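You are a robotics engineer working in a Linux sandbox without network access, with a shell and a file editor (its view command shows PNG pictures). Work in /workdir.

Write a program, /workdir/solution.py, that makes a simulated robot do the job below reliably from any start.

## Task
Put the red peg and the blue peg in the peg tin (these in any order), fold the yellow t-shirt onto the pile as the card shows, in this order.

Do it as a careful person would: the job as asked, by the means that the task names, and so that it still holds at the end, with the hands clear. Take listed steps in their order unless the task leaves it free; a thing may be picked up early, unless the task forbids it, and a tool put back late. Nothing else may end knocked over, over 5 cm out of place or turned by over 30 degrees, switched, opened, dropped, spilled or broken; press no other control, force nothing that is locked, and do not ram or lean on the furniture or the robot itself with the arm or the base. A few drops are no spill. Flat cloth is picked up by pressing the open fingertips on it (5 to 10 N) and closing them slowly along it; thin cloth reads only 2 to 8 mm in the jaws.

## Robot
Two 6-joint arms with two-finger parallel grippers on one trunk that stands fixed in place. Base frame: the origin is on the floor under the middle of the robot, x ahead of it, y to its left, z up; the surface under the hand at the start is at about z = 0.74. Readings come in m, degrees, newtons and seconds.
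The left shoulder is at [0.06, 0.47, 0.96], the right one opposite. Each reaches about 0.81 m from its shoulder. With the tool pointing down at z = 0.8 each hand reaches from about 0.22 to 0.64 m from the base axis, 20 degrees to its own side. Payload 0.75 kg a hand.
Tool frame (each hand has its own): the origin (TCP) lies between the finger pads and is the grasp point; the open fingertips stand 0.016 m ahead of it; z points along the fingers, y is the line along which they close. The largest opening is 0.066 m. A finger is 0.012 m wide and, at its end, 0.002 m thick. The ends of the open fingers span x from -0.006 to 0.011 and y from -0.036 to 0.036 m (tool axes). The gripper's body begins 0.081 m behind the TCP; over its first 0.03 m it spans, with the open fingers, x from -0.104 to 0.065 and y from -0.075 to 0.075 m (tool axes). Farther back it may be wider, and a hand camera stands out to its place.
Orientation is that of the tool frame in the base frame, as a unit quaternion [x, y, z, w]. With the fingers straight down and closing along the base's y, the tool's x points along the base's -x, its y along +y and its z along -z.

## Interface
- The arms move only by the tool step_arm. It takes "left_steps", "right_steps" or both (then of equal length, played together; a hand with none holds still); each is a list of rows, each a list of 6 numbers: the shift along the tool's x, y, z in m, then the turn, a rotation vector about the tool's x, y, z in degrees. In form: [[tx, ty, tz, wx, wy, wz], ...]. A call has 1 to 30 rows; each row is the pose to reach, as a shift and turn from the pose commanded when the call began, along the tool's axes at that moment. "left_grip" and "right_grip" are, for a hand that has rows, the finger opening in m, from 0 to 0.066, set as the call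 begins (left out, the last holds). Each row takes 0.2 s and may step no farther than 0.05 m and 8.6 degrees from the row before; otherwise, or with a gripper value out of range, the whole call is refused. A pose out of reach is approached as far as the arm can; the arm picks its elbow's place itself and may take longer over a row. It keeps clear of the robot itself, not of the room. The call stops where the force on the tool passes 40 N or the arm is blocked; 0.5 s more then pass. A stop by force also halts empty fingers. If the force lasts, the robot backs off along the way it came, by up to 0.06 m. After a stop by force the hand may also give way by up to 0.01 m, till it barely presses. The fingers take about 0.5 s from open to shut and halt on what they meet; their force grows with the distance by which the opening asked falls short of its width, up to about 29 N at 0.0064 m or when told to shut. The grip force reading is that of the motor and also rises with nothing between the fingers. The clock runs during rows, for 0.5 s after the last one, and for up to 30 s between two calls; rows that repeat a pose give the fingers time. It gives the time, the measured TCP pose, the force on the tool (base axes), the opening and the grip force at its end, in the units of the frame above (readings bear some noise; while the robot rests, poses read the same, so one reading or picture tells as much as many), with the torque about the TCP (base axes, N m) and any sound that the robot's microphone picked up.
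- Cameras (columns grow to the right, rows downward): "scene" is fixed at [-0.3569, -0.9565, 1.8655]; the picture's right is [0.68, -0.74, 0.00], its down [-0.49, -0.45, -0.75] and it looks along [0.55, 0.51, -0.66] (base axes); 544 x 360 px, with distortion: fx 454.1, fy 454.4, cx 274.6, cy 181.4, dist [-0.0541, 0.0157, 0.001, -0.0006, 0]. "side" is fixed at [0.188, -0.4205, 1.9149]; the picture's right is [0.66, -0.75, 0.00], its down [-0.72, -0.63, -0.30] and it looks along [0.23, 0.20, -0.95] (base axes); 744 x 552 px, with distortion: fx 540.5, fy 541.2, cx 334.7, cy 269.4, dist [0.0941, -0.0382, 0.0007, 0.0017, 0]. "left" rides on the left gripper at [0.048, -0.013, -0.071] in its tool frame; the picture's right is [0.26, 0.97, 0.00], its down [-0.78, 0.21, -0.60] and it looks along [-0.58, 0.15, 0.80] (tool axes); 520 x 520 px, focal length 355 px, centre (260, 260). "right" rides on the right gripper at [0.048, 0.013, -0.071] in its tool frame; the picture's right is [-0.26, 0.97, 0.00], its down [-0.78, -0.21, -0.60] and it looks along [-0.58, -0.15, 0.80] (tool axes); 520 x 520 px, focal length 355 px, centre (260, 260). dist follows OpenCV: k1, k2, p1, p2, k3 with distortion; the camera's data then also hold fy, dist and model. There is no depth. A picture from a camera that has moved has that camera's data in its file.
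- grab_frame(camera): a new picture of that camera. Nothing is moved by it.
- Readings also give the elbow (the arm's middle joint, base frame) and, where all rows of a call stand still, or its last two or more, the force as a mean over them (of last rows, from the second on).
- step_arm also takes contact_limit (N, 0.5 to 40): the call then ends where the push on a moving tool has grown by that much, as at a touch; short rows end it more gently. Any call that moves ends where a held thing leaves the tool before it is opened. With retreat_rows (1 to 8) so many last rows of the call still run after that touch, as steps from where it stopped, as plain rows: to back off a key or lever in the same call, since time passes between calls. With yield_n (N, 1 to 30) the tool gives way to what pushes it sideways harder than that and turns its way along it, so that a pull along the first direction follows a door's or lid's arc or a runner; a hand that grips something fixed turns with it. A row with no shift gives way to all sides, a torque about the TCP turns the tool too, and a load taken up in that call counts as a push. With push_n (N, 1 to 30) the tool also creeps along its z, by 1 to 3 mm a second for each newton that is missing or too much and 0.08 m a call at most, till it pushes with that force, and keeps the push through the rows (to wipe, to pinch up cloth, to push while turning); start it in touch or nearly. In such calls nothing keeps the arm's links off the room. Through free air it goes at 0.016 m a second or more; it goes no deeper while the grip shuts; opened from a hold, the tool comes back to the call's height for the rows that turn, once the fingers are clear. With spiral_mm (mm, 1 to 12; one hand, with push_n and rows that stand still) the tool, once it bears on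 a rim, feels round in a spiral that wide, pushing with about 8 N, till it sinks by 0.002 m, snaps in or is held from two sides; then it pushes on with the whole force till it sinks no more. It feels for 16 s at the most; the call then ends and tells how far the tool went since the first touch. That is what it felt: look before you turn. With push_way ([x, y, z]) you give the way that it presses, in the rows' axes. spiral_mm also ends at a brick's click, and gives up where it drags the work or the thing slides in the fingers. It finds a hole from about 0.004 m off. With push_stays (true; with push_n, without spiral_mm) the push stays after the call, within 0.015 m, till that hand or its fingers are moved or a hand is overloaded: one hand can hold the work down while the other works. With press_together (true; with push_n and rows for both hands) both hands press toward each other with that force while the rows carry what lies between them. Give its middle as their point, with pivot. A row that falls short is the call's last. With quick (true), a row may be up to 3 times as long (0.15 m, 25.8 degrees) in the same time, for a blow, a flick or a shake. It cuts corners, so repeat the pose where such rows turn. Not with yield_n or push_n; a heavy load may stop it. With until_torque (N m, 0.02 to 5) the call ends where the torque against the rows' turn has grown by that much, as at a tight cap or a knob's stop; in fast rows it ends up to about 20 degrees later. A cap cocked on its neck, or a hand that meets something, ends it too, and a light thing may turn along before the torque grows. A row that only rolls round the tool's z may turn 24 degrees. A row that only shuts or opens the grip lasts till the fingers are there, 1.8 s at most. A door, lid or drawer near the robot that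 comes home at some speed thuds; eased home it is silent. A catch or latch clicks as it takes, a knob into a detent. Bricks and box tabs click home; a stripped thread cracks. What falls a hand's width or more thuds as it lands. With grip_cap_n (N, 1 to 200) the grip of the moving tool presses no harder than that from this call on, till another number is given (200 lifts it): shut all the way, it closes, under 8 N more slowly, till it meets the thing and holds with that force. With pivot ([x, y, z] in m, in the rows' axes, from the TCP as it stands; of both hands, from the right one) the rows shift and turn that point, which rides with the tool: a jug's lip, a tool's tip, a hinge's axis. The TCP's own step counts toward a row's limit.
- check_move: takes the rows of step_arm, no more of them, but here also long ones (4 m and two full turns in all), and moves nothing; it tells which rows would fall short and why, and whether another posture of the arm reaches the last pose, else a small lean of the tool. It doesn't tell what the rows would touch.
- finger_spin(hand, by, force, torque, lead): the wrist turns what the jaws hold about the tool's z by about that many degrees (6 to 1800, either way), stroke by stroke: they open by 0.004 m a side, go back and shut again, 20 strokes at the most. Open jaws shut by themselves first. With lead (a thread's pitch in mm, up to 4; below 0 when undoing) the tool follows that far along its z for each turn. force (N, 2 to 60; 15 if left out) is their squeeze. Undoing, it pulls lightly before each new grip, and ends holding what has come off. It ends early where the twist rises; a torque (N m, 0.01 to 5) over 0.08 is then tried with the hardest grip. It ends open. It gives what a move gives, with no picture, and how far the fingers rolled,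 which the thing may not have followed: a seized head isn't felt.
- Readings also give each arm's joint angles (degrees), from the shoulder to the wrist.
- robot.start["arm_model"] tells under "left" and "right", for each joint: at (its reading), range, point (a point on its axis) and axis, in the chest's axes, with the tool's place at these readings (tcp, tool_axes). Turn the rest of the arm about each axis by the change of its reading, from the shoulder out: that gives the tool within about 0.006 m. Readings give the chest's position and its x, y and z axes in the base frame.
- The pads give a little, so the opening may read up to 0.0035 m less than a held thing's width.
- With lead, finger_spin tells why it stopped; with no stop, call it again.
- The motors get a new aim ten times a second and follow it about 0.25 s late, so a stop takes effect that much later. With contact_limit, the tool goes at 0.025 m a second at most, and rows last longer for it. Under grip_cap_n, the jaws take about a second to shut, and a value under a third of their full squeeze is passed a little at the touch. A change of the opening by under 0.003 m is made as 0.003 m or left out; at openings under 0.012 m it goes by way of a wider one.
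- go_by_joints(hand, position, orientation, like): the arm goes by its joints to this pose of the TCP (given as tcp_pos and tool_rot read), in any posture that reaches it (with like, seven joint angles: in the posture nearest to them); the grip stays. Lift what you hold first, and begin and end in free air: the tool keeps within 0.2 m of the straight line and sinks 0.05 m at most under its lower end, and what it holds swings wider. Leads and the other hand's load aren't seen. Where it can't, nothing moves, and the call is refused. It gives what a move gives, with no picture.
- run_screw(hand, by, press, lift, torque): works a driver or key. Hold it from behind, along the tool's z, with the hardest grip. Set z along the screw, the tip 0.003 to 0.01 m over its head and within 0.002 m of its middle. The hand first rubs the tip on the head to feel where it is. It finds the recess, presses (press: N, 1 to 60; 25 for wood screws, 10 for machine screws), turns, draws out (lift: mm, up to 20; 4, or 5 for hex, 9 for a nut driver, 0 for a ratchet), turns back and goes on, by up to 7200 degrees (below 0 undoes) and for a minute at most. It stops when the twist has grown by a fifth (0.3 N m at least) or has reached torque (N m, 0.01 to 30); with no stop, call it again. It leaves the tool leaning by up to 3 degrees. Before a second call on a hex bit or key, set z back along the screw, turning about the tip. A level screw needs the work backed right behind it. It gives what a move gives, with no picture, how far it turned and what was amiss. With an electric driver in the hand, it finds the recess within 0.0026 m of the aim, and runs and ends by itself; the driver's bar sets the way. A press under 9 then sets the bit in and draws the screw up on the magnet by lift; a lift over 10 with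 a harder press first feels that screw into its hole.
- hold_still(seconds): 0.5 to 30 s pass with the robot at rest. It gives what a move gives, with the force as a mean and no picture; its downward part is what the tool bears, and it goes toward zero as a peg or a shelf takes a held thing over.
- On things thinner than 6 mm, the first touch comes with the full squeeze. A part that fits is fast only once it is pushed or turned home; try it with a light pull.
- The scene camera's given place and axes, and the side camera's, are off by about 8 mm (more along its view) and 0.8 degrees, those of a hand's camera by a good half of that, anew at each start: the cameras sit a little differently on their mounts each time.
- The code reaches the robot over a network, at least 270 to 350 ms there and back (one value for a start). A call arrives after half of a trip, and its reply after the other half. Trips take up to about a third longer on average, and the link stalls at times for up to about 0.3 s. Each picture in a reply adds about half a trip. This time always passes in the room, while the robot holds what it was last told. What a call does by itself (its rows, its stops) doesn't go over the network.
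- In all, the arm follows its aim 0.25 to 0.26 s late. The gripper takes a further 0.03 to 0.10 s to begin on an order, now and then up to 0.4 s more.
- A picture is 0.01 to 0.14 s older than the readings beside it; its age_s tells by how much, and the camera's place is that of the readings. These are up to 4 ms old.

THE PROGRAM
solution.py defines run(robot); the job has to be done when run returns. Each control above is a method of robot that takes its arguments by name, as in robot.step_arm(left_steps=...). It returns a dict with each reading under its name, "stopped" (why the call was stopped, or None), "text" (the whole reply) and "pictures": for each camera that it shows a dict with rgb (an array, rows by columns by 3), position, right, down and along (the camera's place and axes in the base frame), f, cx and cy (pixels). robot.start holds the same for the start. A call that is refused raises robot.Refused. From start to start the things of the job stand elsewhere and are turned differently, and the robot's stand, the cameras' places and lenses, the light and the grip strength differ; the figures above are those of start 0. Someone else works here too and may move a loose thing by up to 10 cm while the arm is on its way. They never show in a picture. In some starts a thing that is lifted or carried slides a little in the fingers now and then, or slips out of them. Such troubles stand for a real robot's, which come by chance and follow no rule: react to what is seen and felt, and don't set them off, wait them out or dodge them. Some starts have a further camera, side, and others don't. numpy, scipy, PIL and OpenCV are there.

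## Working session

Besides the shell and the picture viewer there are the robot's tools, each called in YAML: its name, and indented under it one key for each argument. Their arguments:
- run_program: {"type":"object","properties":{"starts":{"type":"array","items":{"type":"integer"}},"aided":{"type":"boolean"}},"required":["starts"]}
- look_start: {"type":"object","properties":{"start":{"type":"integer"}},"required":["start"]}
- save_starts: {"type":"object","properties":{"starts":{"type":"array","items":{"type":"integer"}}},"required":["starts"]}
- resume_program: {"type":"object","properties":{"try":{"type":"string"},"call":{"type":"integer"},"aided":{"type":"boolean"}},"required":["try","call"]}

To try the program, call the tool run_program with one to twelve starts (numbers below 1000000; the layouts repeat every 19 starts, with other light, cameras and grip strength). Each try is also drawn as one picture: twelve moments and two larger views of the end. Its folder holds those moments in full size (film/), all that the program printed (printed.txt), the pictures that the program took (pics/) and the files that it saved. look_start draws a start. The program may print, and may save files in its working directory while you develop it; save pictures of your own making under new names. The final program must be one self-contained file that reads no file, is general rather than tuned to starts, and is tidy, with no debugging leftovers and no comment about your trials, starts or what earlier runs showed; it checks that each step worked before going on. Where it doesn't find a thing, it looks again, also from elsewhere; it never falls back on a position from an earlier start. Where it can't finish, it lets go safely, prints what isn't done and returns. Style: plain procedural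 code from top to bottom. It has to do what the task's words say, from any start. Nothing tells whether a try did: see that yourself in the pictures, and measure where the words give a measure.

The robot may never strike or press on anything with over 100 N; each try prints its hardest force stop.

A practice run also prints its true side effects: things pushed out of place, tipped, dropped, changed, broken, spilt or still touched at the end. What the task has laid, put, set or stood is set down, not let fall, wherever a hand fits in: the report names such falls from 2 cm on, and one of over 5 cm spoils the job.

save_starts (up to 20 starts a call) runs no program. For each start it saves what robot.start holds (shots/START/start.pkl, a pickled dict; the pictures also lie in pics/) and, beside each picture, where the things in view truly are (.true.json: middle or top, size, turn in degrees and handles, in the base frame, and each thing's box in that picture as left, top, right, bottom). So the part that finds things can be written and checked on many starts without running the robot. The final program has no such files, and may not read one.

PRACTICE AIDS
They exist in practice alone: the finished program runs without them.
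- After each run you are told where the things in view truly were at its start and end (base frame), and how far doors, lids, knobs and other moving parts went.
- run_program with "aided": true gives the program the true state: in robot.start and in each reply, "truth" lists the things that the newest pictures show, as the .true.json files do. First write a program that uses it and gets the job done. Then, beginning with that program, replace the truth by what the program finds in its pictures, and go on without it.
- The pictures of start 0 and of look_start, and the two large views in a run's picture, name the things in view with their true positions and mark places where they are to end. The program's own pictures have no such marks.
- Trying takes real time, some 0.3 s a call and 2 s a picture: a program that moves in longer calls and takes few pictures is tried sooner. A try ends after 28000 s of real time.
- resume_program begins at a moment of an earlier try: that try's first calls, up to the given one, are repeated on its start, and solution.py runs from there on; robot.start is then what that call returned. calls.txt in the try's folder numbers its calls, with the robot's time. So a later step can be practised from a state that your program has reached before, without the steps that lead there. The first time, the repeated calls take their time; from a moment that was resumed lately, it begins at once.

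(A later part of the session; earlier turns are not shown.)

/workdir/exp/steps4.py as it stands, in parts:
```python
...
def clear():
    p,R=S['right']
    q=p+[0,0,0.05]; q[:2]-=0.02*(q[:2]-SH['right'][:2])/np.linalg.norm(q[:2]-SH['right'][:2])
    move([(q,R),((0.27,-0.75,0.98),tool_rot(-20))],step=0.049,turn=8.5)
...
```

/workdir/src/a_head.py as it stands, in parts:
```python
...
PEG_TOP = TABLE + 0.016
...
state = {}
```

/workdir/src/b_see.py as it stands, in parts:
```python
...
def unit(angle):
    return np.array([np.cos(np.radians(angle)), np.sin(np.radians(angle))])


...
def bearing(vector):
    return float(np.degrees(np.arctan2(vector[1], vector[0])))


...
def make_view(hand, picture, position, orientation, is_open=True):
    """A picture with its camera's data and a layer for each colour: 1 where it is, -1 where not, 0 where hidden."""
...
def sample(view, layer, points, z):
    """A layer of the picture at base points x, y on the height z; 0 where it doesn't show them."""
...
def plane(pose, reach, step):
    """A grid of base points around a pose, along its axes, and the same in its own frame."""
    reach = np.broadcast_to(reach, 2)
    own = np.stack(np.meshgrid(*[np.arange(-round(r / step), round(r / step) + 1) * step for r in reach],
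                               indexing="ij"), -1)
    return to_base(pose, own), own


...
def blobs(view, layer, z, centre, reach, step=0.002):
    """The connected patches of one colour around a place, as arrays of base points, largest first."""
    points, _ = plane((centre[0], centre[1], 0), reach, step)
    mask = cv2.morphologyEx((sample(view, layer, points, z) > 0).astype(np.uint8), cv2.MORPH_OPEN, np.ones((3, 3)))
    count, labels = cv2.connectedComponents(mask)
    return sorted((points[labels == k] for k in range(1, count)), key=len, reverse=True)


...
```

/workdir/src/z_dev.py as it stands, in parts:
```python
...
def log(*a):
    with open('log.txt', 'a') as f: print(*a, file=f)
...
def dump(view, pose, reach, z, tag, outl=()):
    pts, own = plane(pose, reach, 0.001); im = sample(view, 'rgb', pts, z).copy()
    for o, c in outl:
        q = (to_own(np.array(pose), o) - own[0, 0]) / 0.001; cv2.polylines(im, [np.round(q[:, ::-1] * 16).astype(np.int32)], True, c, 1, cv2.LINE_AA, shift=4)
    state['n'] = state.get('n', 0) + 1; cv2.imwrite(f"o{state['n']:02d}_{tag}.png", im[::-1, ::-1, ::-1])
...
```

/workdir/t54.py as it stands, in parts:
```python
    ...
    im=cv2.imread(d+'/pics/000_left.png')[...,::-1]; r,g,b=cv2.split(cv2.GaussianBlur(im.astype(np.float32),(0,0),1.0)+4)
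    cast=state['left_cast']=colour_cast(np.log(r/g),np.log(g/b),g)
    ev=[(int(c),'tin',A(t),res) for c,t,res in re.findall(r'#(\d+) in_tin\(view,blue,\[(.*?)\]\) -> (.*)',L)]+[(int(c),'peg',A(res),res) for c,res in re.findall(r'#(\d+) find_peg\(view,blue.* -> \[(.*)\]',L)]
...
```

```bash
cd /workdir; cat src/b_see.py; cat src/z_dev.py; cat build.sh; sed -n 30,125p runs/070_start1465/log.txt | cut -c1-220
```

```text
# ---------------------------------------------------------------- plane geometry

def unit(angle):
    return np.array([np.cos(np.radians(angle)), np.sin(np.radians(angle))])


def wrap(angle, period=360.0):
    return (angle + period / 2) % period - period / 2


def bearing(vector):
    return float(np.degrees(np.arctan2(vector[1], vector[0])))


def to_base(pose, points):
    """Base x, y of points given in the frame of a pose (x, y, heading)."""
    return np.asarray(pose[:2]) + np.asarray(points, float) @ np.array([unit(pose[2]), unit(pose[2] + 90)])


def to_own(pose, points):
    return (np.asarray(points, float)[..., :2] - pose[:2]) @ np.array([unit(pose[2]), unit(pose[2] + 90)]).T


def turned(pose, point, angle):
    """A pose turned about a point of its own frame."""
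    return np.array([*(to_base(pose, point) - to_base((0, 0, pose[2] + angle), point)), pose[2] + angle])


def at_height(xy, z):
    return np.array([xy[0], xy[1], z])


def on(pose, u, v, height=0.0):
    """The base point over a place given in a pose's frame."""
    return at_height(to_base(pose, (u, v)), TABLE + height)


def way(heading):
    return at_height(unit(heading), 0)


# ---------------------------------------------------------------- pictures

def finger_outlines(hand):
    return [f if hand == "right" else f * [-1, 1] + [519, 0] for f in FINGERS]


def locate_fingers(hand, grey):
    """Finds the dark, open fingertips in all pictures so far, and from them how the camera sits on its mount."""
    state[hand + "_brightest"] = np.maximum(state.get(hand + "_brightest", grey), grey)
    brightest = cv2.copyMakeBorder(state[hand + "_brightest"], 20, 20, 20, 20, cv2.BORDER_REPLICATE)
    bell = cv2.getGaussianKernel(121, 30, cv2.CV_32F)
    outlines, rows, moved = [], [], []
    for outline, depth in zip(finger_outlines(hand), (0.1012, 0.0912)):
        col, row = outline[0] + 20
        shape = cv2.fillPoly(np.zeros((121, 121), np.float32), [(outline - outline[0] + 60).astype(np.int32)], 1)
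        edge = (cv2.GaussianBlur(shape, (0, 0), 8) - cv2.GaussianBlur(shape, (0, 0), 1)) * (bell @ bell.T)
        match = cv2.matchTemplate(brightest[row - 115:row + 116, col - 115:col + 116], edge - edge.mean(), cv2.TM_CCORR)
        _, best, _, place = cv2.minMaxLoc(match)
        if best < 0.2 * np.abs(edge).sum():
            return
        shift = np.array(place) - 55
        outlines.append(outline + shift)
        x, y = (outlines[-1][0] - CENTRE) / FOCAL
        rows += [(-1, 0, x), (0, -1, y)]
        moved += list(shift * depth / FOCAL)
    state[hand + "_fingers"] = outlines
    state[hand + "_mount"] = np.linalg.lstsq(np.array(rows), np.array(moved), rcond=None)[0]


def wrist_error(hand, position, orientation):
    """The turn from the tool's orientation as it is read to the true one."""
    along = orientation[:, 2]
    across = at_height(unit(bearing(position - 0.2 * along - SHOULDER[hand]) + 90), 0)
    turn = np.radians(state.get(hand + "_error", np.zeros(3))) @ np.array([across, np.cross(across, along), along])
    return Rotation.from_rotvec(turn).as_matrix()


def hulls(mask):
    """A mask with each of its larger patches filled out to its convex hull."""
    closed = cv2.morphologyEx(mask.astype(np.uint8), cv2.MORPH_CLOSE, np.ones((5, 5)))
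    filled = np.zeros_like(closed)
    for contour in cv2.findContours(closed, cv2.RETR_EXTERNAL, cv2.CHAIN_APPROX_NONE)[0]:
        if len(contour) > 100:
            cv2.fillConvexPoly(filled, cv2.convexHull(contour), 1)
    return filled > 0


def colour_cast(warm, gold, green):
    """How much warmer than usual a picture shows the bare table."""
    wood = (green > 0.75 * np.percentile(green, 90)) & (gold - 0.7 * warm < 0.33) & (warm > 0)
    return np.clip([np.median(warm[wood]), np.median(gold[wood])] - WOOD, 0, 0.3) if wood.sum() > 1000 else np.zeros(2)


def make_view(hand, picture, position, orientation, is_open=True):
    """A picture with its camera's data and a layer for each colour: 1 where it is, -1 where not, 0 where hidden."""
    view = {"hand": hand, "tool": (position, orientation), "f": picture["f"], "centre": np.array([picture["cx"], picture["cy"]]),
            "axes": np.array([picture["right"], picture["down"], picture["along"]], float),
            "position": np.array(picture["position"], float), "rgb": picture["rgb"]}
    red, green, blue = cv2.split(cv2.GaussianBlur(picture["rgb"].astype(np.float32), (0, 0), 1.0) + 4)
    view["grey"] = np.log(red + green + blue)
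    free = np.ones(picture["rgb"].shape[:2], np.uint8)
    if is_open:
        locate_fingers(hand, view["grey"])
        for outline in state.get(hand + "_fingers", finger_outlines(hand)):
            cv2.fillPoly(free, [outline.astype(np.int32)], 0)
        free = cv2.erode(free, np.ones((17, 17) if hand + "_fingers" in state else (61, 61), np.uint8))
    else:
        cv2.fillPoly(free, [HELD_PEG.astype(np.int32)], 0)
    warm, gold = np.log(red / green), np.log(green / blue)
    cast = state.setdefault(hand + "_cast", colour_cast(warm, gold, green))
    warm, gold = warm - cast[0], gold - cast[1]
    lit = np.maximum(np.maximum(red, green), blue) > 30
    yellow, glare = gold - 0.7 * warm, green > 180                          # colours are paler in glare
    wood = max(np.median(np.append(yellow[(green > 120) & (gold > 0.17) & (yellow < 0.33)], 0.2)), 0.12)
    view["free"] = free.astype(np.float32)
    for name, mask in (("yellow", lit & (warm > -0.02) & np.where(glare, yellow > 0.1 + 1.5 * wood, (yellow > 0.4) & (gold > 0.5))),
                       ("red", lit & (warm > 0.55) & (warm - gold > 0.4)),
                       ("blue", lit & (warm + gold < -0.08) & (gold < np.where(green > 110, 0, -0.12))),
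                       ("cool", lit & (warm + gold < 0.15)),
                       ("green", hulls((free > 0) & (green > 20) & (warm < 0.05) & (red < 190) & (gold > 0) & (gold < 0.6)
                                       & (gold - warm > 0.09)))):
        view[name] = np.where(mask, 1, -1).astype(np.float32) * view["free"]
    return view


def sample(view, layer, points, z):
    """A layer of the picture at base points x, y on the height z; 0 where it doesn't show them."""
    tcp, turn = view["tool"][0], wrist_error(view["hand"], *view["tool"])
    points = np.concatenate([points, np.full(points.shape[:-1] + (1,), z)], -1)
    rays = ((points - tcp) @ turn + tcp - view["position"]) @ view["axes"].T - state.get(view["hand"] + "_mount", 0)
    pixels = (view["centre"] - 0.5 + view["f"] * rays[..., :2] / np.maximum(rays[..., 2:], 1e-3)).astype(np.float32)
    return cv2.remap(view[layer], np.clip(pixels, -9, 9999), None, cv2.INTER_LINEAR)


def plane(pose, reach, step):
    """A grid of base points around a pose, along its axes, and the same in its own frame."""
    reach = np.broadcast_to(reach, 2)
    own = np.stack(np.meshgrid(*[np.arange(-round(r / step), round(r / step) + 1) * step for r in reach],
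                               indexing="ij"), -1)
    return to_base(pose, own), own


def search_outline(view, layer, outline, z, guess, shift, turns, step, left_of=-1.0):
    """Best pose of an outline within `shift` of a guess, turned by one of `turns`.

    Only its part left of `left_of` counts.  Also gives how well the picture agrees with it (-1 to 1)
    and the share of it that the picture shows.
    """
    margin = 0.02
    half = np.round((np.abs(outline).max(0) + margin) / step).astype(int)
    inside = np.zeros(2 * half + 1, np.uint8)
    cv2.fillPoly(inside, [np.round((outline / step + half)[:, ::-1] * 16).astype(np.int32)], 1, shift=4)
    around = cv2.distanceTransform(1 - inside, cv2.DIST_L2, 3) < margin / step
    shape = np.where(inside > 0, 1, -1.0 * around).astype(np.float32)
    shape[:, (np.arange(shape.shape[1]) - half[1]) * step < left_of] = 0
    best = None
    for heading in guess[2] + np.array(turns, float):
        points, _ = plane((guess[0], guess[1], heading), (half + round(shift / step)) * step, step)
        seen = sample(view, layer, points, z)
        agree = cv2.matchTemplate(seen, shape, cv2.TM_CCORR)
        shown = cv2.matchTemplate(np.abs(seen), np.abs(shape), cv2.TM_CCORR)
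        _, score, _, (col, row) = cv2.minMaxLoc(agree - (0.5 if shift > 0.05 else 0.9) * shown)
        if best is None or score > best[0]:
            best = (score, np.array([*points[row + half[0], col + half[1]], heading]), agree[row, col], shown[row, col])
    return best[1], best[2] / max(best[3], 1), best[3] / np.abs(shape).sum()


def fit_outline(views, layer, outline, z, pose, left_of=-1.0, freedom=1, wrists=([],)):
    """Pulls an outline from a nearby pose onto the edges in the views.

    `freedom` tells which of x, y and heading may change.
    With first guesses `wrists`, the wrist's error (pitch, side, roll) is fitted along with it and kept.
    """
    edge = np.concatenate([np.linspace(a, b, int(np.linalg.norm(b - a) / 0.004) + 2)[:-1]
                           for a, b in zip(outline, np.roll(outline, -1, 0))])
    edge = edge[edge[:, 1] > left_of]
    for view in views:
        mask = (view[layer] > 0).astype(np.uint8)
        view["distance"] = cv2.distanceTransform(mask, cv2.DIST_L2, 5) - cv2.distanceTransform(1 - mask, cv2.DIST_L2, 5)
        view["clear"] = cv2.erode(view["free"], np.ones((9, 9)), borderValue=0)

    def posed(values):
        if len(values) > 3:
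            state[views[0]["hand"] + "_error"] = values[3:]
        return pose + values[:3] * [0.01, 0.01, 1] * freedom

    def misfit(values):
        points = to_base(posed(values), edge)[None]
        return np.concatenate([sample(v, "distance", points, z)[0] * (sample(v, "clear", points, z)[0] > 0.99)
                               * (v["position"][2] - z) / 0.4 for v in views] + [0.3 * values])

    def slopes(values):
        return np.stack([misfit(values + d) - misfit(values - d) for d in 0.1 * np.eye(len(values))], 1) / 0.2

    fits = []
    for wrist in wrists:
        rough = least_squares(misfit, np.append(np.zeros(3), wrist), slopes, loss="cauchy", f_scale=8, max_nfev=30)
        fits.append(least_squares(misfit, rough.x, slopes, loss="cauchy", f_scale=2, max_nfev=30))
    return posed(min(fits, key=lambda fit: fit.cost).x)


def calibrate(views, far, near, layer, outline, z):
    """Finds the wrist's error from an outline that seems to lie at `far` in the first view, from high up,
    and at `near` in the second, from close by.  Gives its true pose.
    """
    hand, high, low = views[0]["hand"], views[0]["tool"][0], views[1]["tool"][0]
    lean = np.degrees((far - near)[:2] / (high[2] - low[2]))
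    azimuth = bearing(high - SHOULDER[hand])
    wrist = state.get(hand + "_error", np.zeros(3)) + [lean @ unit(azimuth), lean @ unit(azimuth + 90), 0]
    guesses = [wrist] + [wrist * [0.5, 1, 1] + [0, 0, roll] for roll in (-4, 4)]
    return fit_outline(views, layer, outline, z, near, wrists=guesses)


def blobs(view, layer, z, centre, reach, step=0.002):
    """The connected patches of one colour around a place, as arrays of base points, largest first."""
    points, _ = plane((centre[0], centre[1], 0), reach, step)
    mask = cv2.morphologyEx((sample(view, layer, points, z) > 0).astype(np.uint8), cv2.MORPH_OPEN, np.ones((3, 3)))
    count, labels = cv2.connectedComponents(mask)
    return sorted((points[labels == k] for k in range(1, count)), key=len, reverse=True)


def find_shirt(view, left_of=-1.0):
    """Pose of the open shirt or of its left part (middle of the hem, heading to the collar), or None."""
    pose = search_outline(view, "yellow", SHIRT, TABLE, (0.3, -0.25, 0), 0.3, range(-40, 41, 5), 0.006, left_of)[0]
    pose, agree, shown = search_outline(view, "yellow", SHIRT, TABLE, pose, 0.05, range(-16, 17, 2), 0.004, left_of)
    return fit_outline([view], "yellow", SHIRT, TABLE + 0.002, pose, left_of) if agree > 0.75 and shown > 0.45 else None


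def find_sleeve(view, shirt, side, turns=(0,)):
    """The pose of a shirt whose sleeve would lie as it does in a close view, or None."""
    fits = [search_outline(view, "yellow", SHIRT, TABLE + 0.002, turned(shirt, SLEEVE_GRIP * [1, side], angle), 0.05, [0], 0.002)
            for angle in turns]
    pose, agree, _ = max(fits, key=lambda fit: fit[1])
    return fit_outline([view], "yellow", SHIRT, TABLE + 0.002, pose, freedom=(1, 1, len(turns) > 1)) if agree > 0.8 else None


def measure_cloth(view, z, guess):
    """The rectangle round the yellow cloth near a pose: its middle and heading, its size, and the cloth's points."""
    view["printed"] = np.maximum(view["yellow"], view["red"])
    patches = blobs(view, "printed", z, guess, 0.32)
    if not patches or len(patches[0]) < 3000:
        return None
    best = None
    for heading in guess[2] + np.arange(-75, 75.1, 0.5):
        low, high = np.percentile(to_own(np.array([0, 0, heading]), patches[0]), (1, 99), axis=0)
        lengthwise = np.argmax(high - low) == 0
        if lengthwise and (best is None or np.prod(high - low) < np.prod(best[1])):
            best = np.array([*to_base((0, 0, heading), (low + high) / 2), heading]), high - low
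    return best[0], best[1] / 0.98, patches[0]


def edge_offset(view, point, outward, z):
    """How far beyond a point, in the direction `outward`, the yellow cloth ends; None if that doesn't show."""
    points, own = plane((point[0], point[1], outward), (0.045, 0.015), 0.001)
    profile = sample(view, "yellow", points, z).mean(1)
    end = int(np.argmax(np.cumsum(profile)))
    return own[end, 0, 0] if profile[:end].sum() > 5 and profile[end:].sum() < -5 else None


def find_pile(view):
    """Pose of the folded shirt on top of the pile (middle, heading to the collar), or None."""
    z = PILE_TOP - 0.008
    pose = search_outline(view, "cool", FOLDED, z, (0.45, -0.6, 0), 0.35, range(-90, 90, 6), 0.006)[0]
    turns = [half + turn for half in (0, 180) for turn in range(-6, 7)]
    pose, agree, shown = search_outline(view, "cool", FOLDED, z, pose, 0.02, turns, 0.002)
    pose[2] = wrap(pose[2])
    return fit_outline([view], "cool", FOLDED, z, pose) if agree > 0.7 and shown > 0.5 else None


def find_tin(view, near, reach):
    """Pose of the tin's rim, or None."""
    pose = search_outline(view, "green", TIN, TIN_RIM, (near[0], near[1], 0), reach, range(0, 180, 8), 0.004)[0]
    pose, agree, shown = search_outline(view, "green", TIN, TIN_RIM, pose, 0.012, range(-8, 9), 0.001)
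    return fit_outline([view], "green", TIN, TIN_RIM, pose) if agree > 0.6 and shown > 0.45 else None


def find_peg(view, colour, near, reach):
    """Pose of a peg (middle, heading to its head) found by its coloured head and its two legs, or None."""
    z = PEG_TOP - 0.003
    heads = [b for b in blobs(view, colour, z, near, reach, 0.001) if 250 < len(b) < 1500]
    if not heads:
        return None
    head = heads[0]
    middle = head.mean(0)
    axis = bearing(np.linalg.eigh(np.cov(head.T))[1][:, 1])
    across = np.arange(-12, 13) * 0.001
    legs = np.cos(np.pi * (np.abs(across) - 0.004) / 0.004) * (np.abs(across) < 0.009)
    legs -= legs.mean()
    best = None
    for heading in [axis + half + turn for half in (0, 180) for turn in range(-16, 17, 2)]:
        points, _ = plane((*(middle - 0.043 * unit(heading)), heading), (0.02, 0.015), 0.001)
        shown = sample(view, "free", points, z).min(1) > 0.99
        if shown.sum() > 12:
            profile = np.median(sample(view, "grey", points, z)[shown], 0)
            score = np.correlate(profile, legs).max()
            if best is None or score > best[0]:
                best = (score, heading)
    if best is None or best[0] < 1.0:
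        return None
    return np.array([*(middle - 0.027 * unit(best[1])), best[1]])


# ---- development hooks
import os, re, time, pickle
np.set_printoptions(precision=4, suppress=True, linewidth=200)
K = int(re.search(r'start(\d+)', os.getcwd()).group(1)) if 'start' in os.getcwd() else 0
def log(*a):
    with open('log.txt', 'a') as f: print(*a, file=f)
def _short(x):
    if isinstance(x, dict): return 'view'
    if isinstance(x, (tuple, list)): return '(' + ','.join(_short(y) for y in x) + ')' if len(x) < 6 else '[..]'
    if isinstance(x, np.ndarray): return str(x.round(3)) if x.size <= 3 else '#'
    return f'{x:.4f}' if isinstance(x, float) else str(x)
def _trace(name):
    f = globals()[name]
    def g(*a, **k):
        r = f(*a, **k); log(f"{state['reply']['time']:.1f} #{state.get('calls',0)} {name}{_short(a)} -> {_short(r)}"); return r
    globals()[name] = g
_move = move
def move(hand, poses, **k):
    r = _move(hand, poses, **k); y = state['reply']; p = reading(hand)[0]
    log(f"      mv t={y['time']:.1f} #{state.get('calls',0)} p={p} d={((p-state[hand][0])*1000).round().astype(int)} F={y[hand+'_force']} gap={gap(hand)}", '' if r else 'STOP ' + str(y['stopped']) + ' '.join(l for l in y['text'].split('\n') if 'out of reach' in l), [l for l in y['text'].split('\n') if 'sound' in l.lower() or 'heard' in l] or '')
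    return r
def dump(view, pose, reach, z, tag, outl=()):
    pts, own = plane(pose, reach, 0.001); im = sample(view, 'rgb', pts, z).copy()
    for o, c in outl:
        q = (to_own(np.array(pose), o) - own[0, 0]) / 0.001; cv2.polylines(im, [np.round(q[:, ::-1] * 16).astype(np.int32)], True, c, 1, cv2.LINE_AA, shift=4)
    state['n'] = state.get('n', 0) + 1; cv2.imwrite(f"o{state['n']:02d}_{tag}.png", im[::-1, ::-1, ::-1])
_mc = measure_cloth
def measure_cloth(view, z, guess):
    r = _mc(view, z, guess)
    if r is not None:
        box = to_base(r[0], np.array([(1, 1), (1, -1), (-1, -1), (-1, 1)]) * r[1] / 2)
        if z > PILE_TOP:
            dump(view, guess, (0.17, 0.15), z, 'final', [(box, (255, 0, 0)), (to_base(guess, FOLDED), (0, 0, 255))]); log('FINAL', (to_own(guess, r[0]) * 1000).round(), round(r[0][2] - guess[2], 1), (r[1] * 1000).round(), round(len(r[2]) * 4e-6 / np.prod(r[1]), 3), 'askew', round(askew(r[0], guess) * 1000))
        elif r[1][0] > 0.33: dump(view, r[0], (0.25, 0.15), z, 'strip', [(box, (255, 0, 0))])
        else: dump(view, r[0], (0.17, 0.15), z, 'packet', [(box, (255, 0, 0))])
    return r
_fs = find_shirt
def find_shirt(view, left_of=-1.0):
    r = _fs(view, left_of)
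    if left_of > -1 and r is not None: dump(view, (*to_base(r, (0.22, 0.06)), r[2]), (0.25, 0.22), TABLE + .003, 'half', [(to_base(r, SHIRT), (255, 0, 0))])
    return r
_fsl = find_sleeve
def find_sleeve(view, shirt, side, *a):
    r = _fsl(view, shirt, side, *a)
    if a: dump(view, (*to_base(shirt, (0.3, 0.19 * side)), shirt[2]), (0.11, 0.11), TABLE + .003, 'sl' + 'RxL'[side + 1], [(to_base(shirt, SHIRT), (255, 0, 0))] + ([] if r is None else [(to_base(r, SHIRT), (0, 0, 255))]))
    return r
_cal = calibrate
def calibrate(views, *a):
    r = _cal(views, *a); log('ERR', views[0]['hand'], state[views[0]['hand'] + '_error']); return r
_cl = calibrate_left
def calibrate_left(s):
    _cl(s); log('ERR left', state['left_error'])
for _n in 'tin_stayed lower_to find_tin find_peg in_tin carry_peg calibrate gather find_shirt find_sleeve find_pile fold_corner fold_sleeve press slide measure_cloth edge_offset pinch_edge fold_hem_up turn_onto_pile plan_tug tug cover_hem'.split(): _trace(_n)
_tpth = turning_path
def turning_path(*a):
    state['turn'] = a[4:]; return _tpth(*a)
_top = turn_onto_pile
def turn_onto_pile(*a):
    r = _top(*a); log('TURN', *state['turn']); return r
class _Count:
    def __init__(s, r): s.r = r; s.start = r.start; s.Refused = r.Refused
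    def step_arm(s, **k): state['calls'] = state.get('calls', 0) + 1; return s.r.step_arm(**k)
    def grab_frame(s, **k):
        state['calls'] = state.get('calls', 0) + 1; r = s.r.grab_frame(**k)
        if 'truth' in r: pickle.dump(r['truth'], open(f"t{state['calls']:03d}.pkl", 'wb'))
        return r
_tp = take_picture
def take_picture(hand):
    v = _tp(hand); y = state['reply']
    pickle.dump((hand, y['pictures'][hand], reading(hand), state.get(hand + '_error', np.zeros(3)), gap(hand) > OPEN - 0.003), open(f"v{state['calls']:03d}.pkl", 'wb')); return v
_run = run
def run(robot):
    if 'variant' in globals(): variant()
    _run(_Count(robot))
#!/bin/bash
# build.sh [variant file] : dev build;  build.sh final : clean build
cd /workdir
if [ "$1" = final ]; then cat src/[a-e]_*.py > solution.py; else cat src/[a-e]_*.py src/z_dev.py $1 > solution.py; fi
python3 -c "import ast;ast.parse(open('solution.py').read())" && wc -l solution.py
      mv t=43.0 #29 p=[0.2958 0.0716 0.8228] d=[ -1   3 -12] F=[0.5, -0.3, -5.2] gap=0.0149  
      mv t=45.2 #30 p=[0.5052 0.1769 0.8713] d=[-2  1  0] F=[-10.7, 6.8, -1.1] gap=0.0148  
45.2 #31 tin_stayed([ 0.445  0.121 89.847],#) -> True
      mv t=47.5 #32 p=[0.4353 0.1193 0.8149] d=[-1 -2  5] F=[-0.7, 1.3, 2.9] gap=0.0148  
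      mv t=48.7 #33 p=[0.4363 0.1185 0.7992] d=[ 0 -4  5] F=[-0.3, -1.7, 1.9] gap=0.0148  
      mv t=49.9 #34 p=[0.4366 0.1202 0.7861] d=[ 0 -5  5] F=[1.2, -0.9, 2.7] gap=0.0148  
      mv t=51.0 #35 p=[0.4362 0.1203 0.78  ] d=[ 0 -5  5] F=[1.8, -2.4, 2.7] gap=0.0148  
      mv t=52.2 #36 p=[0.4362 0.1207 0.7649] d=[ 0 -6  6] F=[1.7, -1.3, 3.2] gap=0.0148  
52.2 #36 lower_to([0.433 0.121 0.749],#,[0.433 0.121 0.749]) -> 0.0002
      mv t=53.6 #37 p=[0.436  0.1209 0.7642] d=[ 0 -6  5] F=[0.2, 0.8, 3.2] gap=0.0228  
      mv t=55.2 #38 p=[0.4318 0.1224 0.8204] d=[ -4   2 -15] F=[0.3, -0.8, -5.7] gap=0.0228  
55.2 #38 carry_peg([  0.295   0.07  325.273],[ 0.445  0.121 89.847],0.0120) -> [0.432 0.122 0.82 ]
      mv t=56.7 #39 p=[0.442  0.1539 0.8261] d=[ -3  -2 -10] F=[9.5, -7.5, -3.1] gap=0.066  
56.7 #40 find_tin(view,[ 0.445  0.121 89.847],0.1200) -> [ 0.441  0.122 90.027]
56.7 #40 in_tin(view,red,[ 0.441  0.122 90.027]) -> [-0.022  0.013]
      mv t=59.5 #41 p=[0.3426 0.1433 1.0299] d=[-1  0 -2] F=[-8.6, 9.7, -3.7] gap=0.066  
59.5 #42 find_peg(view,blue,(0.4400,0.1200),(0.2500,0.3600)) -> [ 0.241  0.159 82.973]
      mv t=62.7 #43 p=[0.2487 0.1815 0.824 ] d=[ 2 -3  3] F=[1.4, -1.6, 2.6] gap=0.066  
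62.7 #44 find_peg(view,blue,[ 0.241  0.159 82.973],0.1500) -> None
      mv t=66.7 #45 p=[0.2986 0.0389 1.0258] d=[0 0 1] F=[-6.9, 13.5, -5.4] gap=0.066  
66.7 #46 find_peg(view,blue,(0.4400,0.1200),(0.2500,0.3600)) -> None
      mv t=69.5 #47 p=[0.3483 0.2615 1.026 ] d=[ 2 -3 -6] F=[8.6, -5.8, 0.7] gap=0.066  
69.5 #48 find_peg(view,blue,(0.4400,0.1200),(0.2500,0.3600)) -> None
      mv t=72.5 #49 p=[ 0.2544 -0.014   1.0125] d=[-1  0  1] F=[-6.0, 14.7, -4.8] gap=0.066  
72.5 #50 find_peg(view,blue,(0.4400,0.1200),(0.2500,0.3600)) -> None
      mv t=75.0 #51 p=[0.4285 0.1362 1.0189] d=[2 0 2] F=[-10.3, 11.0, -5.3] gap=0.066  
75.0 #52 find_peg(view,blue,(0.4400,0.1200),(0.2500,0.3600)) -> [0.459 0.284 4.438]
      mv t=78.0 #53 p=[0.4355 0.2771 0.8257] d=[ 2 -5  5] F=[1.3, 0.0, 3.3] gap=0.066  
78.0 #54 find_peg(view,blue,[0.459 0.284 4.438],0.1500) -> None
      mv t=81.4 #55 p=[0.2623 0.0998 1.0327] d=[-1 -1  1] F=[-6.7, 10.2, -4.7] gap=0.066  
81.4 #56 find_peg(view,blue,(0.4400,0.1200),(0.2500,0.3600)) -> [0.463 0.284 4.361]
      mv t=84.5 #57 p=[0.438  0.2783 0.824 ] d=[ 0 -3  3] F=[1.6, -0.4, 3.0] gap=0.066  
84.5 #58 find_peg(view,blue,[0.463 0.284 4.361],0.1500) -> None
      mv t=87.8 #59 p=[0.4736 0.2826 1.0291] d=[-2 -1 -1] F=[-13.5, 5.5, -5.9] gap=0.066  
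87.8 #60 find_peg(view,blue,(0.4400,0.1200),(0.2500,0.3600)) -> [0.456 0.286 3.787]
      mv t=90.8 #61 p=[0.4346 0.2824 0.8238] d=[ 3 -2  3] F=[1.4, -0.8, 2.6] gap=0.066  
90.8 #62 find_peg(view,blue,[0.456 0.286 3.787],0.1500) -> None
      mv t=94.7 #63 p=[0.4406 0.0862 0.8385] d=[-1 -1  2] F=[-6.1, 5.0, 1.3] gap=0.066  
94.7 #64 find_tin(view,[ 0.441  0.122 90.027],0.1200) -> [ 0.442  0.125 90.129]
94.7 #64 in_tin(view,red,[ 0.442  0.125 90.129]) -> [-0.024  0.012]
      mv t=99.9 #65 p=[0.3449 0.1417 1.0214] d=[  1  -1 -10] F=[6.7, -5.7, -0.9] gap=0.066  
99.9 #66 find_peg(view,blue,(0.4400,0.1200),(0.2500,0.3600)) -> None
      mv t=101.8 #67 p=[0.2965 0.0398 1.0256] d=[-2  1  1] F=[-7.0, 12.3, -3.5] gap=0.066  
101.8 #68 find_peg(view,blue,(0.4400,0.1200),(0.2500,0.3600)) -> None
      mv t=104.6 #69 p=[0.3482 0.2604 1.0301] d=[ 2 -4 -2] F=[8.4, -5.9, 1.5] gap=0.066  
104.6 #70 find_peg(view,blue,(0.4400,0.1200),(0.2500,0.3600)) -> [0.458 0.286 2.14 ]
      mv t=107.3 #71 p=[0.4316 0.2829 0.8256] d=[-1 -2  5] F=[1.7, 0.1, 2.5] gap=0.066  
107.3 #72 find_peg(view,blue,[0.458 0.286 2.14 ],0.1500) -> None
      mv t=111.0 #73 p=[ 0.255  -0.0138  1.0116] d=[0 0 0] F=[-6.7, 14.9, -4.6] gap=0.066  
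111.0 #74 find_peg(view,blue,(0.4400,0.1200),(0.2500,0.3600)) -> None
      mv t=113.7 #75 p=[0.4248 0.1356 1.0135] d=[-2  0 -3] F=[-7.0, 7.0, -5.0] gap=0.066  
113.7 #76 find_peg(view,blue,(0.4400,0.1200),(0.2500,0.3600)) -> [0.458 0.283 5.883]
      mv t=116.6 #77 p=[0.4332 0.2752 0.8244] d=[ 0 -5  3] F=[2.2, -0.8, 3.0] gap=0.066  
116.6 #78 find_peg(view,blue,[0.458 0.283 5.883],0.1500) -> None
      mv t=119.8 #79 p=[0.2634 0.1006 1.0335] d=[0 0 2] F=[-5.5, 10.2, -4.6] gap=0.066  
119.8 #80 find_peg(view,blue,(0.4400,0.1200),(0.2500,0.3600)) -> [0.463 0.283 5.098]
      mv t=122.9 #81 p=[0.4399 0.2785 0.8259] d=[ 2 -2  5] F=[2.1, 0.1, 2.7] gap=0.066  
122.9 #82 find_peg(view,blue,[0.463 0.283 5.098],0.1500) -> None
      mv t=126.2 #83 p=[0.4732 0.2824 1.0299] d=[-3 -1  0] F=[-12.6, 5.4, -4.9] gap=0.066  
126.2 #84 find_peg(view,blue,(0.4400,0.1200),(0.2500,0.3600)) -> [0.456 0.286 3.801]
      mv t=129.1 #85 p=[0.4334 0.2808 0.8263] d=[ 2 -3  5] F=[2.6, -0.7, 1.7] gap=0.066  
129.1 #86 find_peg(view,blue,[0.456 0.286 3.801],0.1500) -> None
      mv t=133.0 #87 p=[0.4424 0.0881 0.8388] d=[ 0 -1  3] F=[-4.1, 4.3, 1.7] gap=0.066  
133.0 #88 find_tin(view,[ 0.442  0.125 90.129],0.1200) -> [ 0.442  0.125 90.057]
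133.0 #88 in_tin(view,red,[ 0.442  0.125 90.057]) -> [-0.024  0.012]
      mv t=138.0 #89 p=[0.3457 0.1409 1.0216] d=[  2  -2 -10] F=[2.5, -2.5, -4.2] gap=0.066  
138.0 #90 find_peg(view,blue,(0.4400,0.1200),(0.2500,0.3600)) -> [0.457 0.285 2.902]
      mv t=140.9 #91 p=[0.4315 0.2781 0.8265] d=[ 0 -6  6] F=[0.7, -1.0, 2.2] gap=0.066  
140.9 #92 find_peg(view,blue,[0.457 0.285 2.902],0.1500) -> None
      mv t=144.5 #93 p=[0.2986 0.0381 1.026 ] d=[ 0 -1  1] F=[-6.6, 12.0, -5.4] gap=0.066  
144.5 #94 find_peg(view,blue,(0.4400,0.1200),(0.2500,0.3600)) -> None
      mv t=147.2 #95 p=[0.3489 0.2616 1.028 ] d=[ 2 -3 -4] F=[8.3, -5.4, 1.6] gap=0.066  
147.2 #96 find_peg(view,blue,(0.4400,0.1200),(0.2500,0.3600)) -> [0.458 0.285 4.243]
      mv t=149.8 #97 p=[0.4338 0.2768 0.8268] d=[ 1 -6  6] F=[0.9, -0.5, 2.6] gap=0.066  
149.8 #98 find_peg(view,blue,[0.458 0.285 4.243],0.1500) -> None
      mv t=153.5 #99 p=[ 0.2562 -0.0144  1.0127] d=[1 0 2] F=[-7.5, 14.3, -4.7] gap=0.066  
153.5 #100 find_peg(view,blue,(0.4400,0.1200),(0.2500,0.3600)) -> None
      mv t=156.0 #101 p=[0.428  0.1345 1.0198] d=[ 2 -1  3] F=[-10.1, 9.7, -4.4] gap=0.066  
156.0 #102 find_peg(view,blue,(0.4400,0.1200),(0.2500,0.3600)) -> [0.458 0.283 6.874]
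      mv t=159.0 #103 p=[0.4347 0.2756 0.8255] d=[ 1 -4  5] F=[0.4, -0.3, 3.4] gap=0.066  
159.0 #104 find_peg(view,blue,[0.458 0.283 6.874],0.1500) -> None
      mv t=162.4 #105 p=[0.2636 0.1015 1.0319] d=[1 1 0] F=[-5.0, 9.8, -3.6] gap=0.066  
162.4 #106 find_peg(view,blue,(0.4400,0.1200),(0.2500,0.3600)) -> [0.463 0.282 6.415]
      mv t=165.7 #107 p=[0.4374 0.2778 0.825 ] d=[-1 -2  4] F=[1.5, 0.1, 3.1] gap=0.066  
165.7 #108 find_peg(view,blue,[0.463 0.282 6.415],0.1500) -> [0.455 0.283 2.697]
      mv t=167.4 #109 p=[0.452  0.2828 0.8069] d=[-3 -1  3] F=[-3.1, 1.4, 1.8] gap=0.042  
      mv t=168.7 #110 p=[0.4528 0.2823 0.7921] d=[-5 -1  2] F=[-7.7, 3.3, 2.4] gap=0.042  
      mv t=169.9 #111 p=[0.4551 0.2815 0.7796] d=[-4 -3  2] F=[-6.8, 3.0, 3.3] gap=0.042  
      mv t=170.9 #112 p=[0.4571 0.2827 0.7747] d=[-2 -3  3] F=[-3.9, 2.1, 3.0] gap=0.042  
      mv t=172.1 #113 p=[0.4586 0.2819 0.76  ] d=[ 0 -4  3] F=[0.7, -0.3, 2.7] gap=0.042  
172.1 #113 lower_to([0.455 0.283 0.743],#) -> 0.0010
      mv t=173.7 #114 p=[0.4583 0.2816 0.7596] d=[ 0 -5  3] F=[-0.6, 0.0, 3.7] gap=0.0149  
      mv t=175.3 #115 p=[0.4522 0.2821 0.8233] d=[ -6   1 -12] F=[-0.4, -0.2, -5.3] gap=0.0148  
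      mv t=178.4 #116 p=[0.3779 0.0697 0.871 ] d=[-2  0  0] F=[-7.4, 8.7, -0.2] gap=0.0148  
178.4 #117 tin_stayed([ 0.442  0.125 90.057],#) -> True
      mv t=180.7 #118 p=[0.4515 0.1201 0.8138] d=[ 1 -5  4] F=[1.6, -1.5, 3.3] gap=0.0148  
```

```bash
cd /workdir; cat > t70.py <<'E'
import pickle, numpy as np, cv2, glob, sys
exec(open('src/a_head.py').read()); exec(open('src/b_see.py').read()); exec(open('src/c_move.py').read())
d='runs/070_start1465/'
ims=[]
for f in sorted(glob.glob(d+'v*.pkl')):
    hand,pic,rd,err,op=pickle.load(open(f,'rb'))
    n=int(f[-7:-4])
    if n>110: break
    state[hand+'_error']=err
    v=make_view(hand,pic,*rd,op)
    if n in (42,44,48,54,58,108):
        im=pic['rgb'].copy(); m=im.copy(); m[v['blue']>0]=(255,0,255); m[v['free']==0]//=2
        ims.append(np.vstack([im,m]))
        print(n,state[hand+'_cast'],[(len(b),b.mean(0).round(3)) for b in blobs(v,'blue',PEG_TOP-.003,(0.44,0.2),(0.25,0.36),0.001)][:5])
cv2.imwrite('v/a.png',cv2.resize(np.hstack(ims),None,fx=.62,fy=.62,interpolation=cv2.INTER_AREA)[...,::-1])
E
python3 t70.py
```

```text
42 [0. 0.] [(591, array([0.244, 0.186])), (490, array([0.487, 0.286])), (39, array([0.253, 0.21 ]))]
44 [0. 0.] [(99, array([0.23 , 0.206])), (40, array([0.232, 0.225])), (18, array([0.245, 0.198])), (15, array([0.245, 0.188]))]
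48 [0. 0.] [(717, array([0.241, 0.334])), (457, array([0.485, 0.287])), (295, array([0.265, 0.338])), (9, array([0.232, 0.31 ]))]
54 [0. 0.] [(1161, array([0.39 , 0.332])), (505, array([0.482, 0.285])), (458, array([0.47, 0.33])), (9, array([0.437, 0.333])), (9, array([0.444, 0.333]))]
58 [0. 0.] [(1189, array([0.393, 0.331])), (512, array([0.483, 0.285])), (456, array([0.472, 0.331])), (15, array([0.446, 0.333]))]
108 [0. 0.] [(504, array([0.482, 0.285])), (392, array([0.472, 0.333])), (52, array([0.365, 0.333])), (47, array([0.418, 0.333])), (9, array([0.368, 0.339]))]
```

View /workdir/v/a.png

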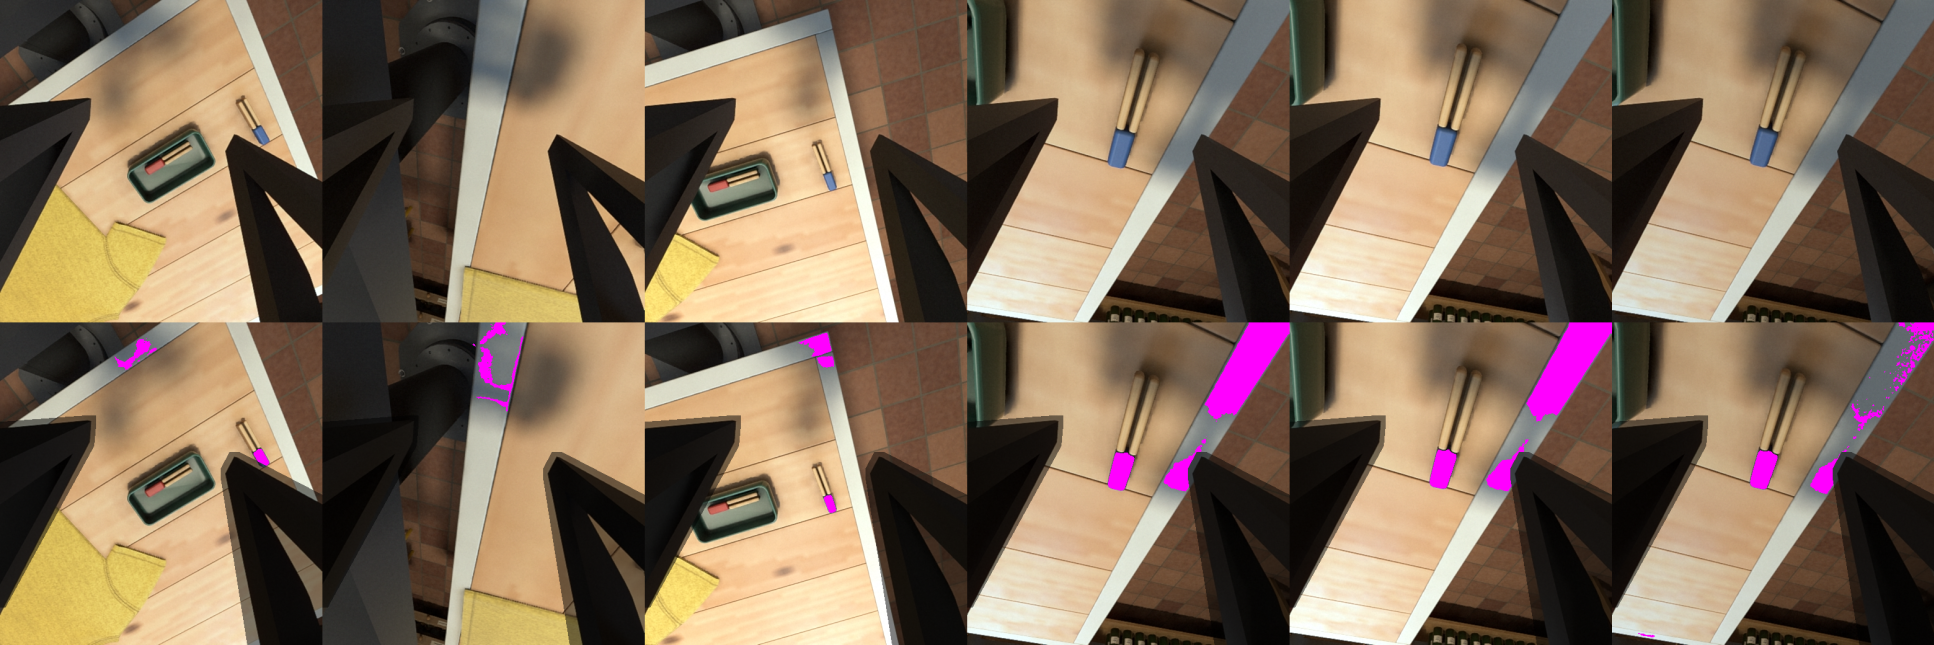

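```bash
cd /workdir; ls runs | awk -F_ '{print $1}' | sort | uniq -c | tail -30 | tr '\n' ' '; ls runs/070_start1465 | head -50 | tr '\n' ' '; nproc
```

```text
     12 041       1 042       1 043       1 044      12 045       1 046       1 047       1 048       1 049       1 050       1 051      12 052       1 053       1 054       1 055       1 056      12 057      12 058       1 059       1 060       1 061       1 062      12 063      12 064      12 065      12 066      12 067      12 068      12 069      12 070 calls.txt film film.png log.txt o01_slR.png o02_half.png o03_slL.png o04_strip.png o05_packet.png o06_packet.png o07_packet.png o08_packet.png o09_final.png o10_final.png pics printed.txt solution.py v003.pkl v005.pkl v007.pkl v009.pkl v012.pkl v014.pkl v016.pkl v018.pkl v020.pkl v022.pkl v031.pkl v040.pkl v042.pkl v044.pkl v046.pkl v048.pkl v050.pkl v052.pkl v054.pkl v056.pkl v058.pkl v060.pkl v062.pkl v064.pkl v066.pkl v068.pkl v070.pkl v072.pkl v074.pkl v076.pkl v078.pkl v080.pkl v082.pkl 2
```

```bash
cd /workdir; cat > t71.py <<'E'
import pickle, numpy as np, cv2, glob, sys, re
exec(open('src/a_head.py').read()); exec(open('src/b_see.py').read()); exec(open('src/c_move.py').read())
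def cands(view, colour, near, reach):
    z = PEG_TOP - 0.003
    out=[]
    across = np.arange(-12, 13) * 0.001
    legs = np.cos(np.pi * (np.abs(across) - 0.004) / 0.004) * (np.abs(across) < 0.009)
    legs -= legs.mean()
    for head in [b for b in blobs(view, colour, z, near, reach, 0.001) if 250 < len(b) < 1500]:
        middle = head.mean(0)
        w,e=np.linalg.eigh(np.cov(head.T))
        axis = bearing(e[:, 1])
        best=(-9,0)
        for heading in [axis + half + turn for half in (0, 180) for turn in range(-16, 17, 2)]:
            points, _ = plane((*(middle - 0.043 * unit(heading)), heading), (0.02, 0.015), 0.001)
            shown = sample(view, "free", points, z).min(1) > 0.99
            if shown.sum() > 12:
                profile = np.median(sample(view, "grey", points, z)[shown], 0)
                best=max(best,(np.correlate(profile, legs).max(),heading))
        rgb=np.median(sample(view,'rgb',head[None],z)[0].astype(float)+4,0)
        out.append((best[0],*(middle - 0.027 * unit(best[1])),best[1],len(head),*np.sqrt(12*w)*1000,np.log(rgb[0]/rgb[2])-state['left_cast'].sum(),np.log(rgb[0]/rgb[1])-state['left_cast'][0]))
    return out
res=[]
for d in sorted(glob.glob('runs/06[3-79]_*')+glob.glob('runs/070_*')+glob.glob('runs/05[278]_*')):
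    try: log=open(d+'/log.txt').read()
    except: continue
    q={int(m[0]):(m[1],m[2],m[3]) for m in re.findall(r'#(\d+) find_peg\(view,(\w+),(.*)\) -> (.*)',log)}
    if not q: continue
    cp=[np.array(x.split(),float) for x in re.findall(r'carry_peg\(\[(.*?)\]',log)]
    state.clear()
    for f in sorted(glob.glob(d+'/v*.pkl')):
        n=int(f[-7:-4])
        if n>max(q): break
        hand,pic,rd,err,op=pickle.load(open(f,'rb'))
        if hand!='left': continue
        state[hand+'_error']=err
        v=make_view(hand,pic,*rd,op)
        if n in q:
            col,a,r=q[n]
            if a.startswith('('): near,reach=(0.44,0.12),(0.25,0.36)
            else: near,reach=np.array(a[1:a.index(']')].split(),float),0.15
            for c in cands(v,col,near,reach):
                dist=min(np.hypot(c[1]-p[0],c[2]-p[1]) for p in cp)
                res.append((d,n,col,a.startswith('('),dist,*c))
pickle.dump(res,open('v/pegc.pkl','wb'))
E
time python3 t71.py; python3 - <<'E'
import pickle, numpy as np
np.set_printoptions(precision=2,suppress=True,linewidth=200)
r=pickle.load(open('/workdir/v/pegc.pkl','rb'))
for col in('red','blue'):
  for far in (True,False):
    t=np.array([x[5:] for x in r if x[2]==col and x[3]==far and x[4]<0.03])
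    print(col,far,len(t)); print(np.percentile(t[:,[0,4,5,6,7,8]],[0,2,10,50,90,100],axis=0))
for x in r:
    if x[4]>=0.03: print(x[0][5:],*x[1:4],np.array(x[4:]))
E
```

```text
red True 72
[[  0.1  255.    10.02  16.32   0.87   0.73]
 [  1.45 355.7   13.66  30.95   0.89   0.75]
 [  2.14 475.5   14.35  31.96   0.92   0.76]
 [  2.68 516.5   15.    33.53   1.01   0.85]
 [  3.15 567.9   15.99  36.36   1.2    0.97]
 [  3.58 655.    16.92  38.5    1.32   1.1 ]]
red False 74
[[  2.   472.    14.18  32.4    0.79   0.68]
 [  2.26 488.46  14.32  32.91   0.89   0.77]
 [  2.86 499.    14.54  33.41   0.98   0.83]
 [  4.69 536.    14.96  35.09   1.1    0.91]
 [  5.55 574.1   15.35  36.83   1.19   0.97]
 [  6.09 589.    15.4   38.46   1.28   1.07]]
blue True 84
[[  0.16 352.    12.41  27.09  -0.71  -0.3 ]
 [  1.34 376.62  12.95  27.85  -0.65  -0.28]
 [  1.89 425.2   13.32  30.55  -0.61  -0.27]
 [  2.39 475.5   14.22  32.7   -0.42  -0.15]
 [  3.23 545.8   15.98  33.77  -0.28  -0.08]
 [  3.54 566.    16.51  35.29  -0.2   -0.01]]
blue False 84
[[  1.95 351.    13.03  24.24  -0.73  -0.32]
 [  2.09 424.9   13.53  31.92  -0.7   -0.27]
 [  2.51 471.3   14.16  32.72  -0.58  -0.24]
 [  3.61 508.    14.66  33.97  -0.48  -0.18]
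 [  5.32 542.7   15.16  35.36  -0.34  -0.1 ]
 [  6.35 566.    15.41  37.04  -0.27  -0.02]]
052_start1305 42 blue True [  0.06   0.08   0.42  -0.08 162.64 439.    13.94  30.82  -0.35  -0.1 ]
052_start1306 42 blue True [  0.06   0.09   0.39  -0.04 127.36 427.    13.74  30.35  -0.38  -0.13]
052_start1310 22 red True [  0.05   0.03   0.41   0.21  15.81 566.    14.59  37.67   1.16   0.98]
052_start1310 47 blue True [  0.06   2.31   0.45   0.08  47.33 384.    12.27  31.09  -0.12   0.06]
052_start1316 44 blue True [   0.05    0.02    0.3    -0.05 -145.34  491.     14.34   33.57   -0.4    -0.13]
057_start1330 42 blue True [  0.06   0.04   0.27   0.07 253.34 310.    13.16  23.88  -0.5   -0.19]
057_start1341 20 red True [  0.05   0.06   0.32   0.08 262.18 426.    14.44  29.54   1.04   0.85]
058_start1354 44 blue True [   0.05    0.01    0.31   -0.06 -166.65  405.     14.43   27.72   -0.41   -0.14]
058_start1363 42 blue True [  0.06   0.09   0.39  -0.03 132.11 511.    15.43  32.71  -0.46  -0.16]
058_start1367 20 red True [  0.05   0.05   0.42   0.21  15.17 561.    14.65  37.62   1.     0.82]
058_start1373 44 blue True [   0.06    0.02    0.31   -0.06 -170.34  273.     14.04   19.15   -0.36   -0.13]
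058_start1392 44 blue True [   0.05    0.04    0.3    -0.06 -169.67  512.     14.87   33.72   -0.5    -0.18]
063_start1412 42 blue True [  0.06   3.14   0.32   0.18 279.26 470.    14.02  33.01  -0.41  -0.13]
066_start1438 42 blue True [  0.06   0.06   0.42  -0.08 163.43 474.    15.19  30.74  -0.44  -0.16]
066_start1439 42 blue True [  0.06   0.12   0.39  -0.04 130.16 534.    15.86  33.02  -0.47  -0.17]
066_start1443 20 red True [  0.1    0.02   0.42   0.21 369.41 528.    14.57  35.36   0.99   0.82]
066_start1443 22 red True [   0.05    2.13    0.47    0.21 -180.97  647.     16.27   38.73    1.16    0.94]
070_start1465 42 blue True [  0.1    1.26   0.24   0.16  82.97 591.    15.21  56.6   -0.1   -0.06]
070_start1465 48 blue True [  0.22   0.88   0.24   0.31  83.86 717.    24.1   31.51  -0.13  -0.08]
070_start1465 48 blue True [  0.2    0.48   0.26   0.31  81.81 295.    13.01  22.23  -0.11  -0.08]
070_start1465 54 blue False [   0.06    0.76    0.42    0.33  186.02 1161.     22.01   52.07   -0.1    -0.07]
070_start1465 54 blue False [   0.07    1.01    0.5     0.33 -172.7   458.     17.33   28.75   -0.1    -0.07]
070_start1465 58 blue False [   0.06    0.78    0.42    0.33  185.11 1189.     22.74   51.54   -0.1    -0.07]
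070_start1465 58 blue False [   0.07    1.09    0.5     0.33 -174.42  456.     17.13   29.64   -0.1    -0.07]
070_start1465 62 blue False [   0.06    0.62    0.42    0.33  183.47 1127.     22.4    49.94   -0.1    -0.07]
070_start1465 62 blue False [   0.07    1.23    0.5     0.34 -177.16  388.     14.55   26.94   -0.1    -0.07]
070_start1465 66 blue True [  0.16   0.94   0.24   0.22 284.32 505.    19.74  28.9   -0.12  -0.08]
070_start1465 66 blue True [  0.1    0.75   0.22   0.14  35.61 265.    13.31  22.53  -0.13  -0.08]
070_start1465 72 blue False [   0.07    0.59    0.41    0.33 -175.35 1042.     22.53   46.25   -0.1    -0.07]
070_start1465 72 blue False [  0.06   1.26   0.49   0.33 181.57 469.    15.44  38.03  -0.11  -0.07]
070_start1465 78 blue False [   0.07    0.81    0.41    0.33  185.84 1200.     22.29   52.94   -0.11   -0.07]
070_start1465 78 blue False [   0.07    0.98    0.49    0.33 -169.07  437.     17.03   26.9    -0.1    -0.07]
070_start1465 82 blue False [   0.06    0.7     0.42    0.33  185.14 1176.     21.91   52.82   -0.1    -0.07]
070_start1465 82 blue False [   0.07    1.18    0.5     0.33 -176.65  429.     15.65   30.36   -0.11   -0.08]
070_start1465 86 blue False [   0.07    0.66    0.41    0.33  184.56 1126.     22.36   49.81   -0.1    -0.07]
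070_start1465 86 blue False [   0.06    1.23    0.49    0.33 -177.31  413.     15.07   28.7    -0.1    -0.07]
070_start1465 90 blue True [  0.12   0.06   0.27   0.19 167.36 254.    12.21  21.93  -0.11  -0.08]
070_start1465 92 blue False [   0.07    0.76    0.41    0.33  185.07 1099.     22.54   48.37   -0.11   -0.07]
070_start1465 92 blue False [   0.06    1.1     0.49    0.34 -165.5   487.     17.81   34.16   -0.1    -0.07]
070_start1465 98 blue False [   0.07    0.73    0.42    0.34  187.43 1104.     21.27   51.35   -0.1    -0.07]
070_start1465 98 blue False [   0.06    1.04    0.49    0.33 -172.26  431.     16.63   29.14   -0.1    -0.08]
070_start1465 104 blue False [   0.06    0.75    0.41    0.33  186.09 1185.     22.16   52.29   -0.11   -0.08]
070_start1465 104 blue False [   0.07    1.13    0.5     0.33 -175.32  363.     14.65   25.87   -0.1    -0.07]
070_start1465 108 blue False [   0.07    1.24    0.5     0.33 -177.5   392.     14.97   27.18   -0.11   -0.07]
070_start1474 20 red True [  0.06   0.01   0.33   0.08 241.88 363.    14.39  25.22   1.07   0.87]
070_start1487 44 blue True [   0.06    0.04    0.31   -0.05 -159.42  252.     14.53   17.17   -0.41   -0.14]
real	0m20.844s
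user	0m19.912s
sys	0m1.304s
```

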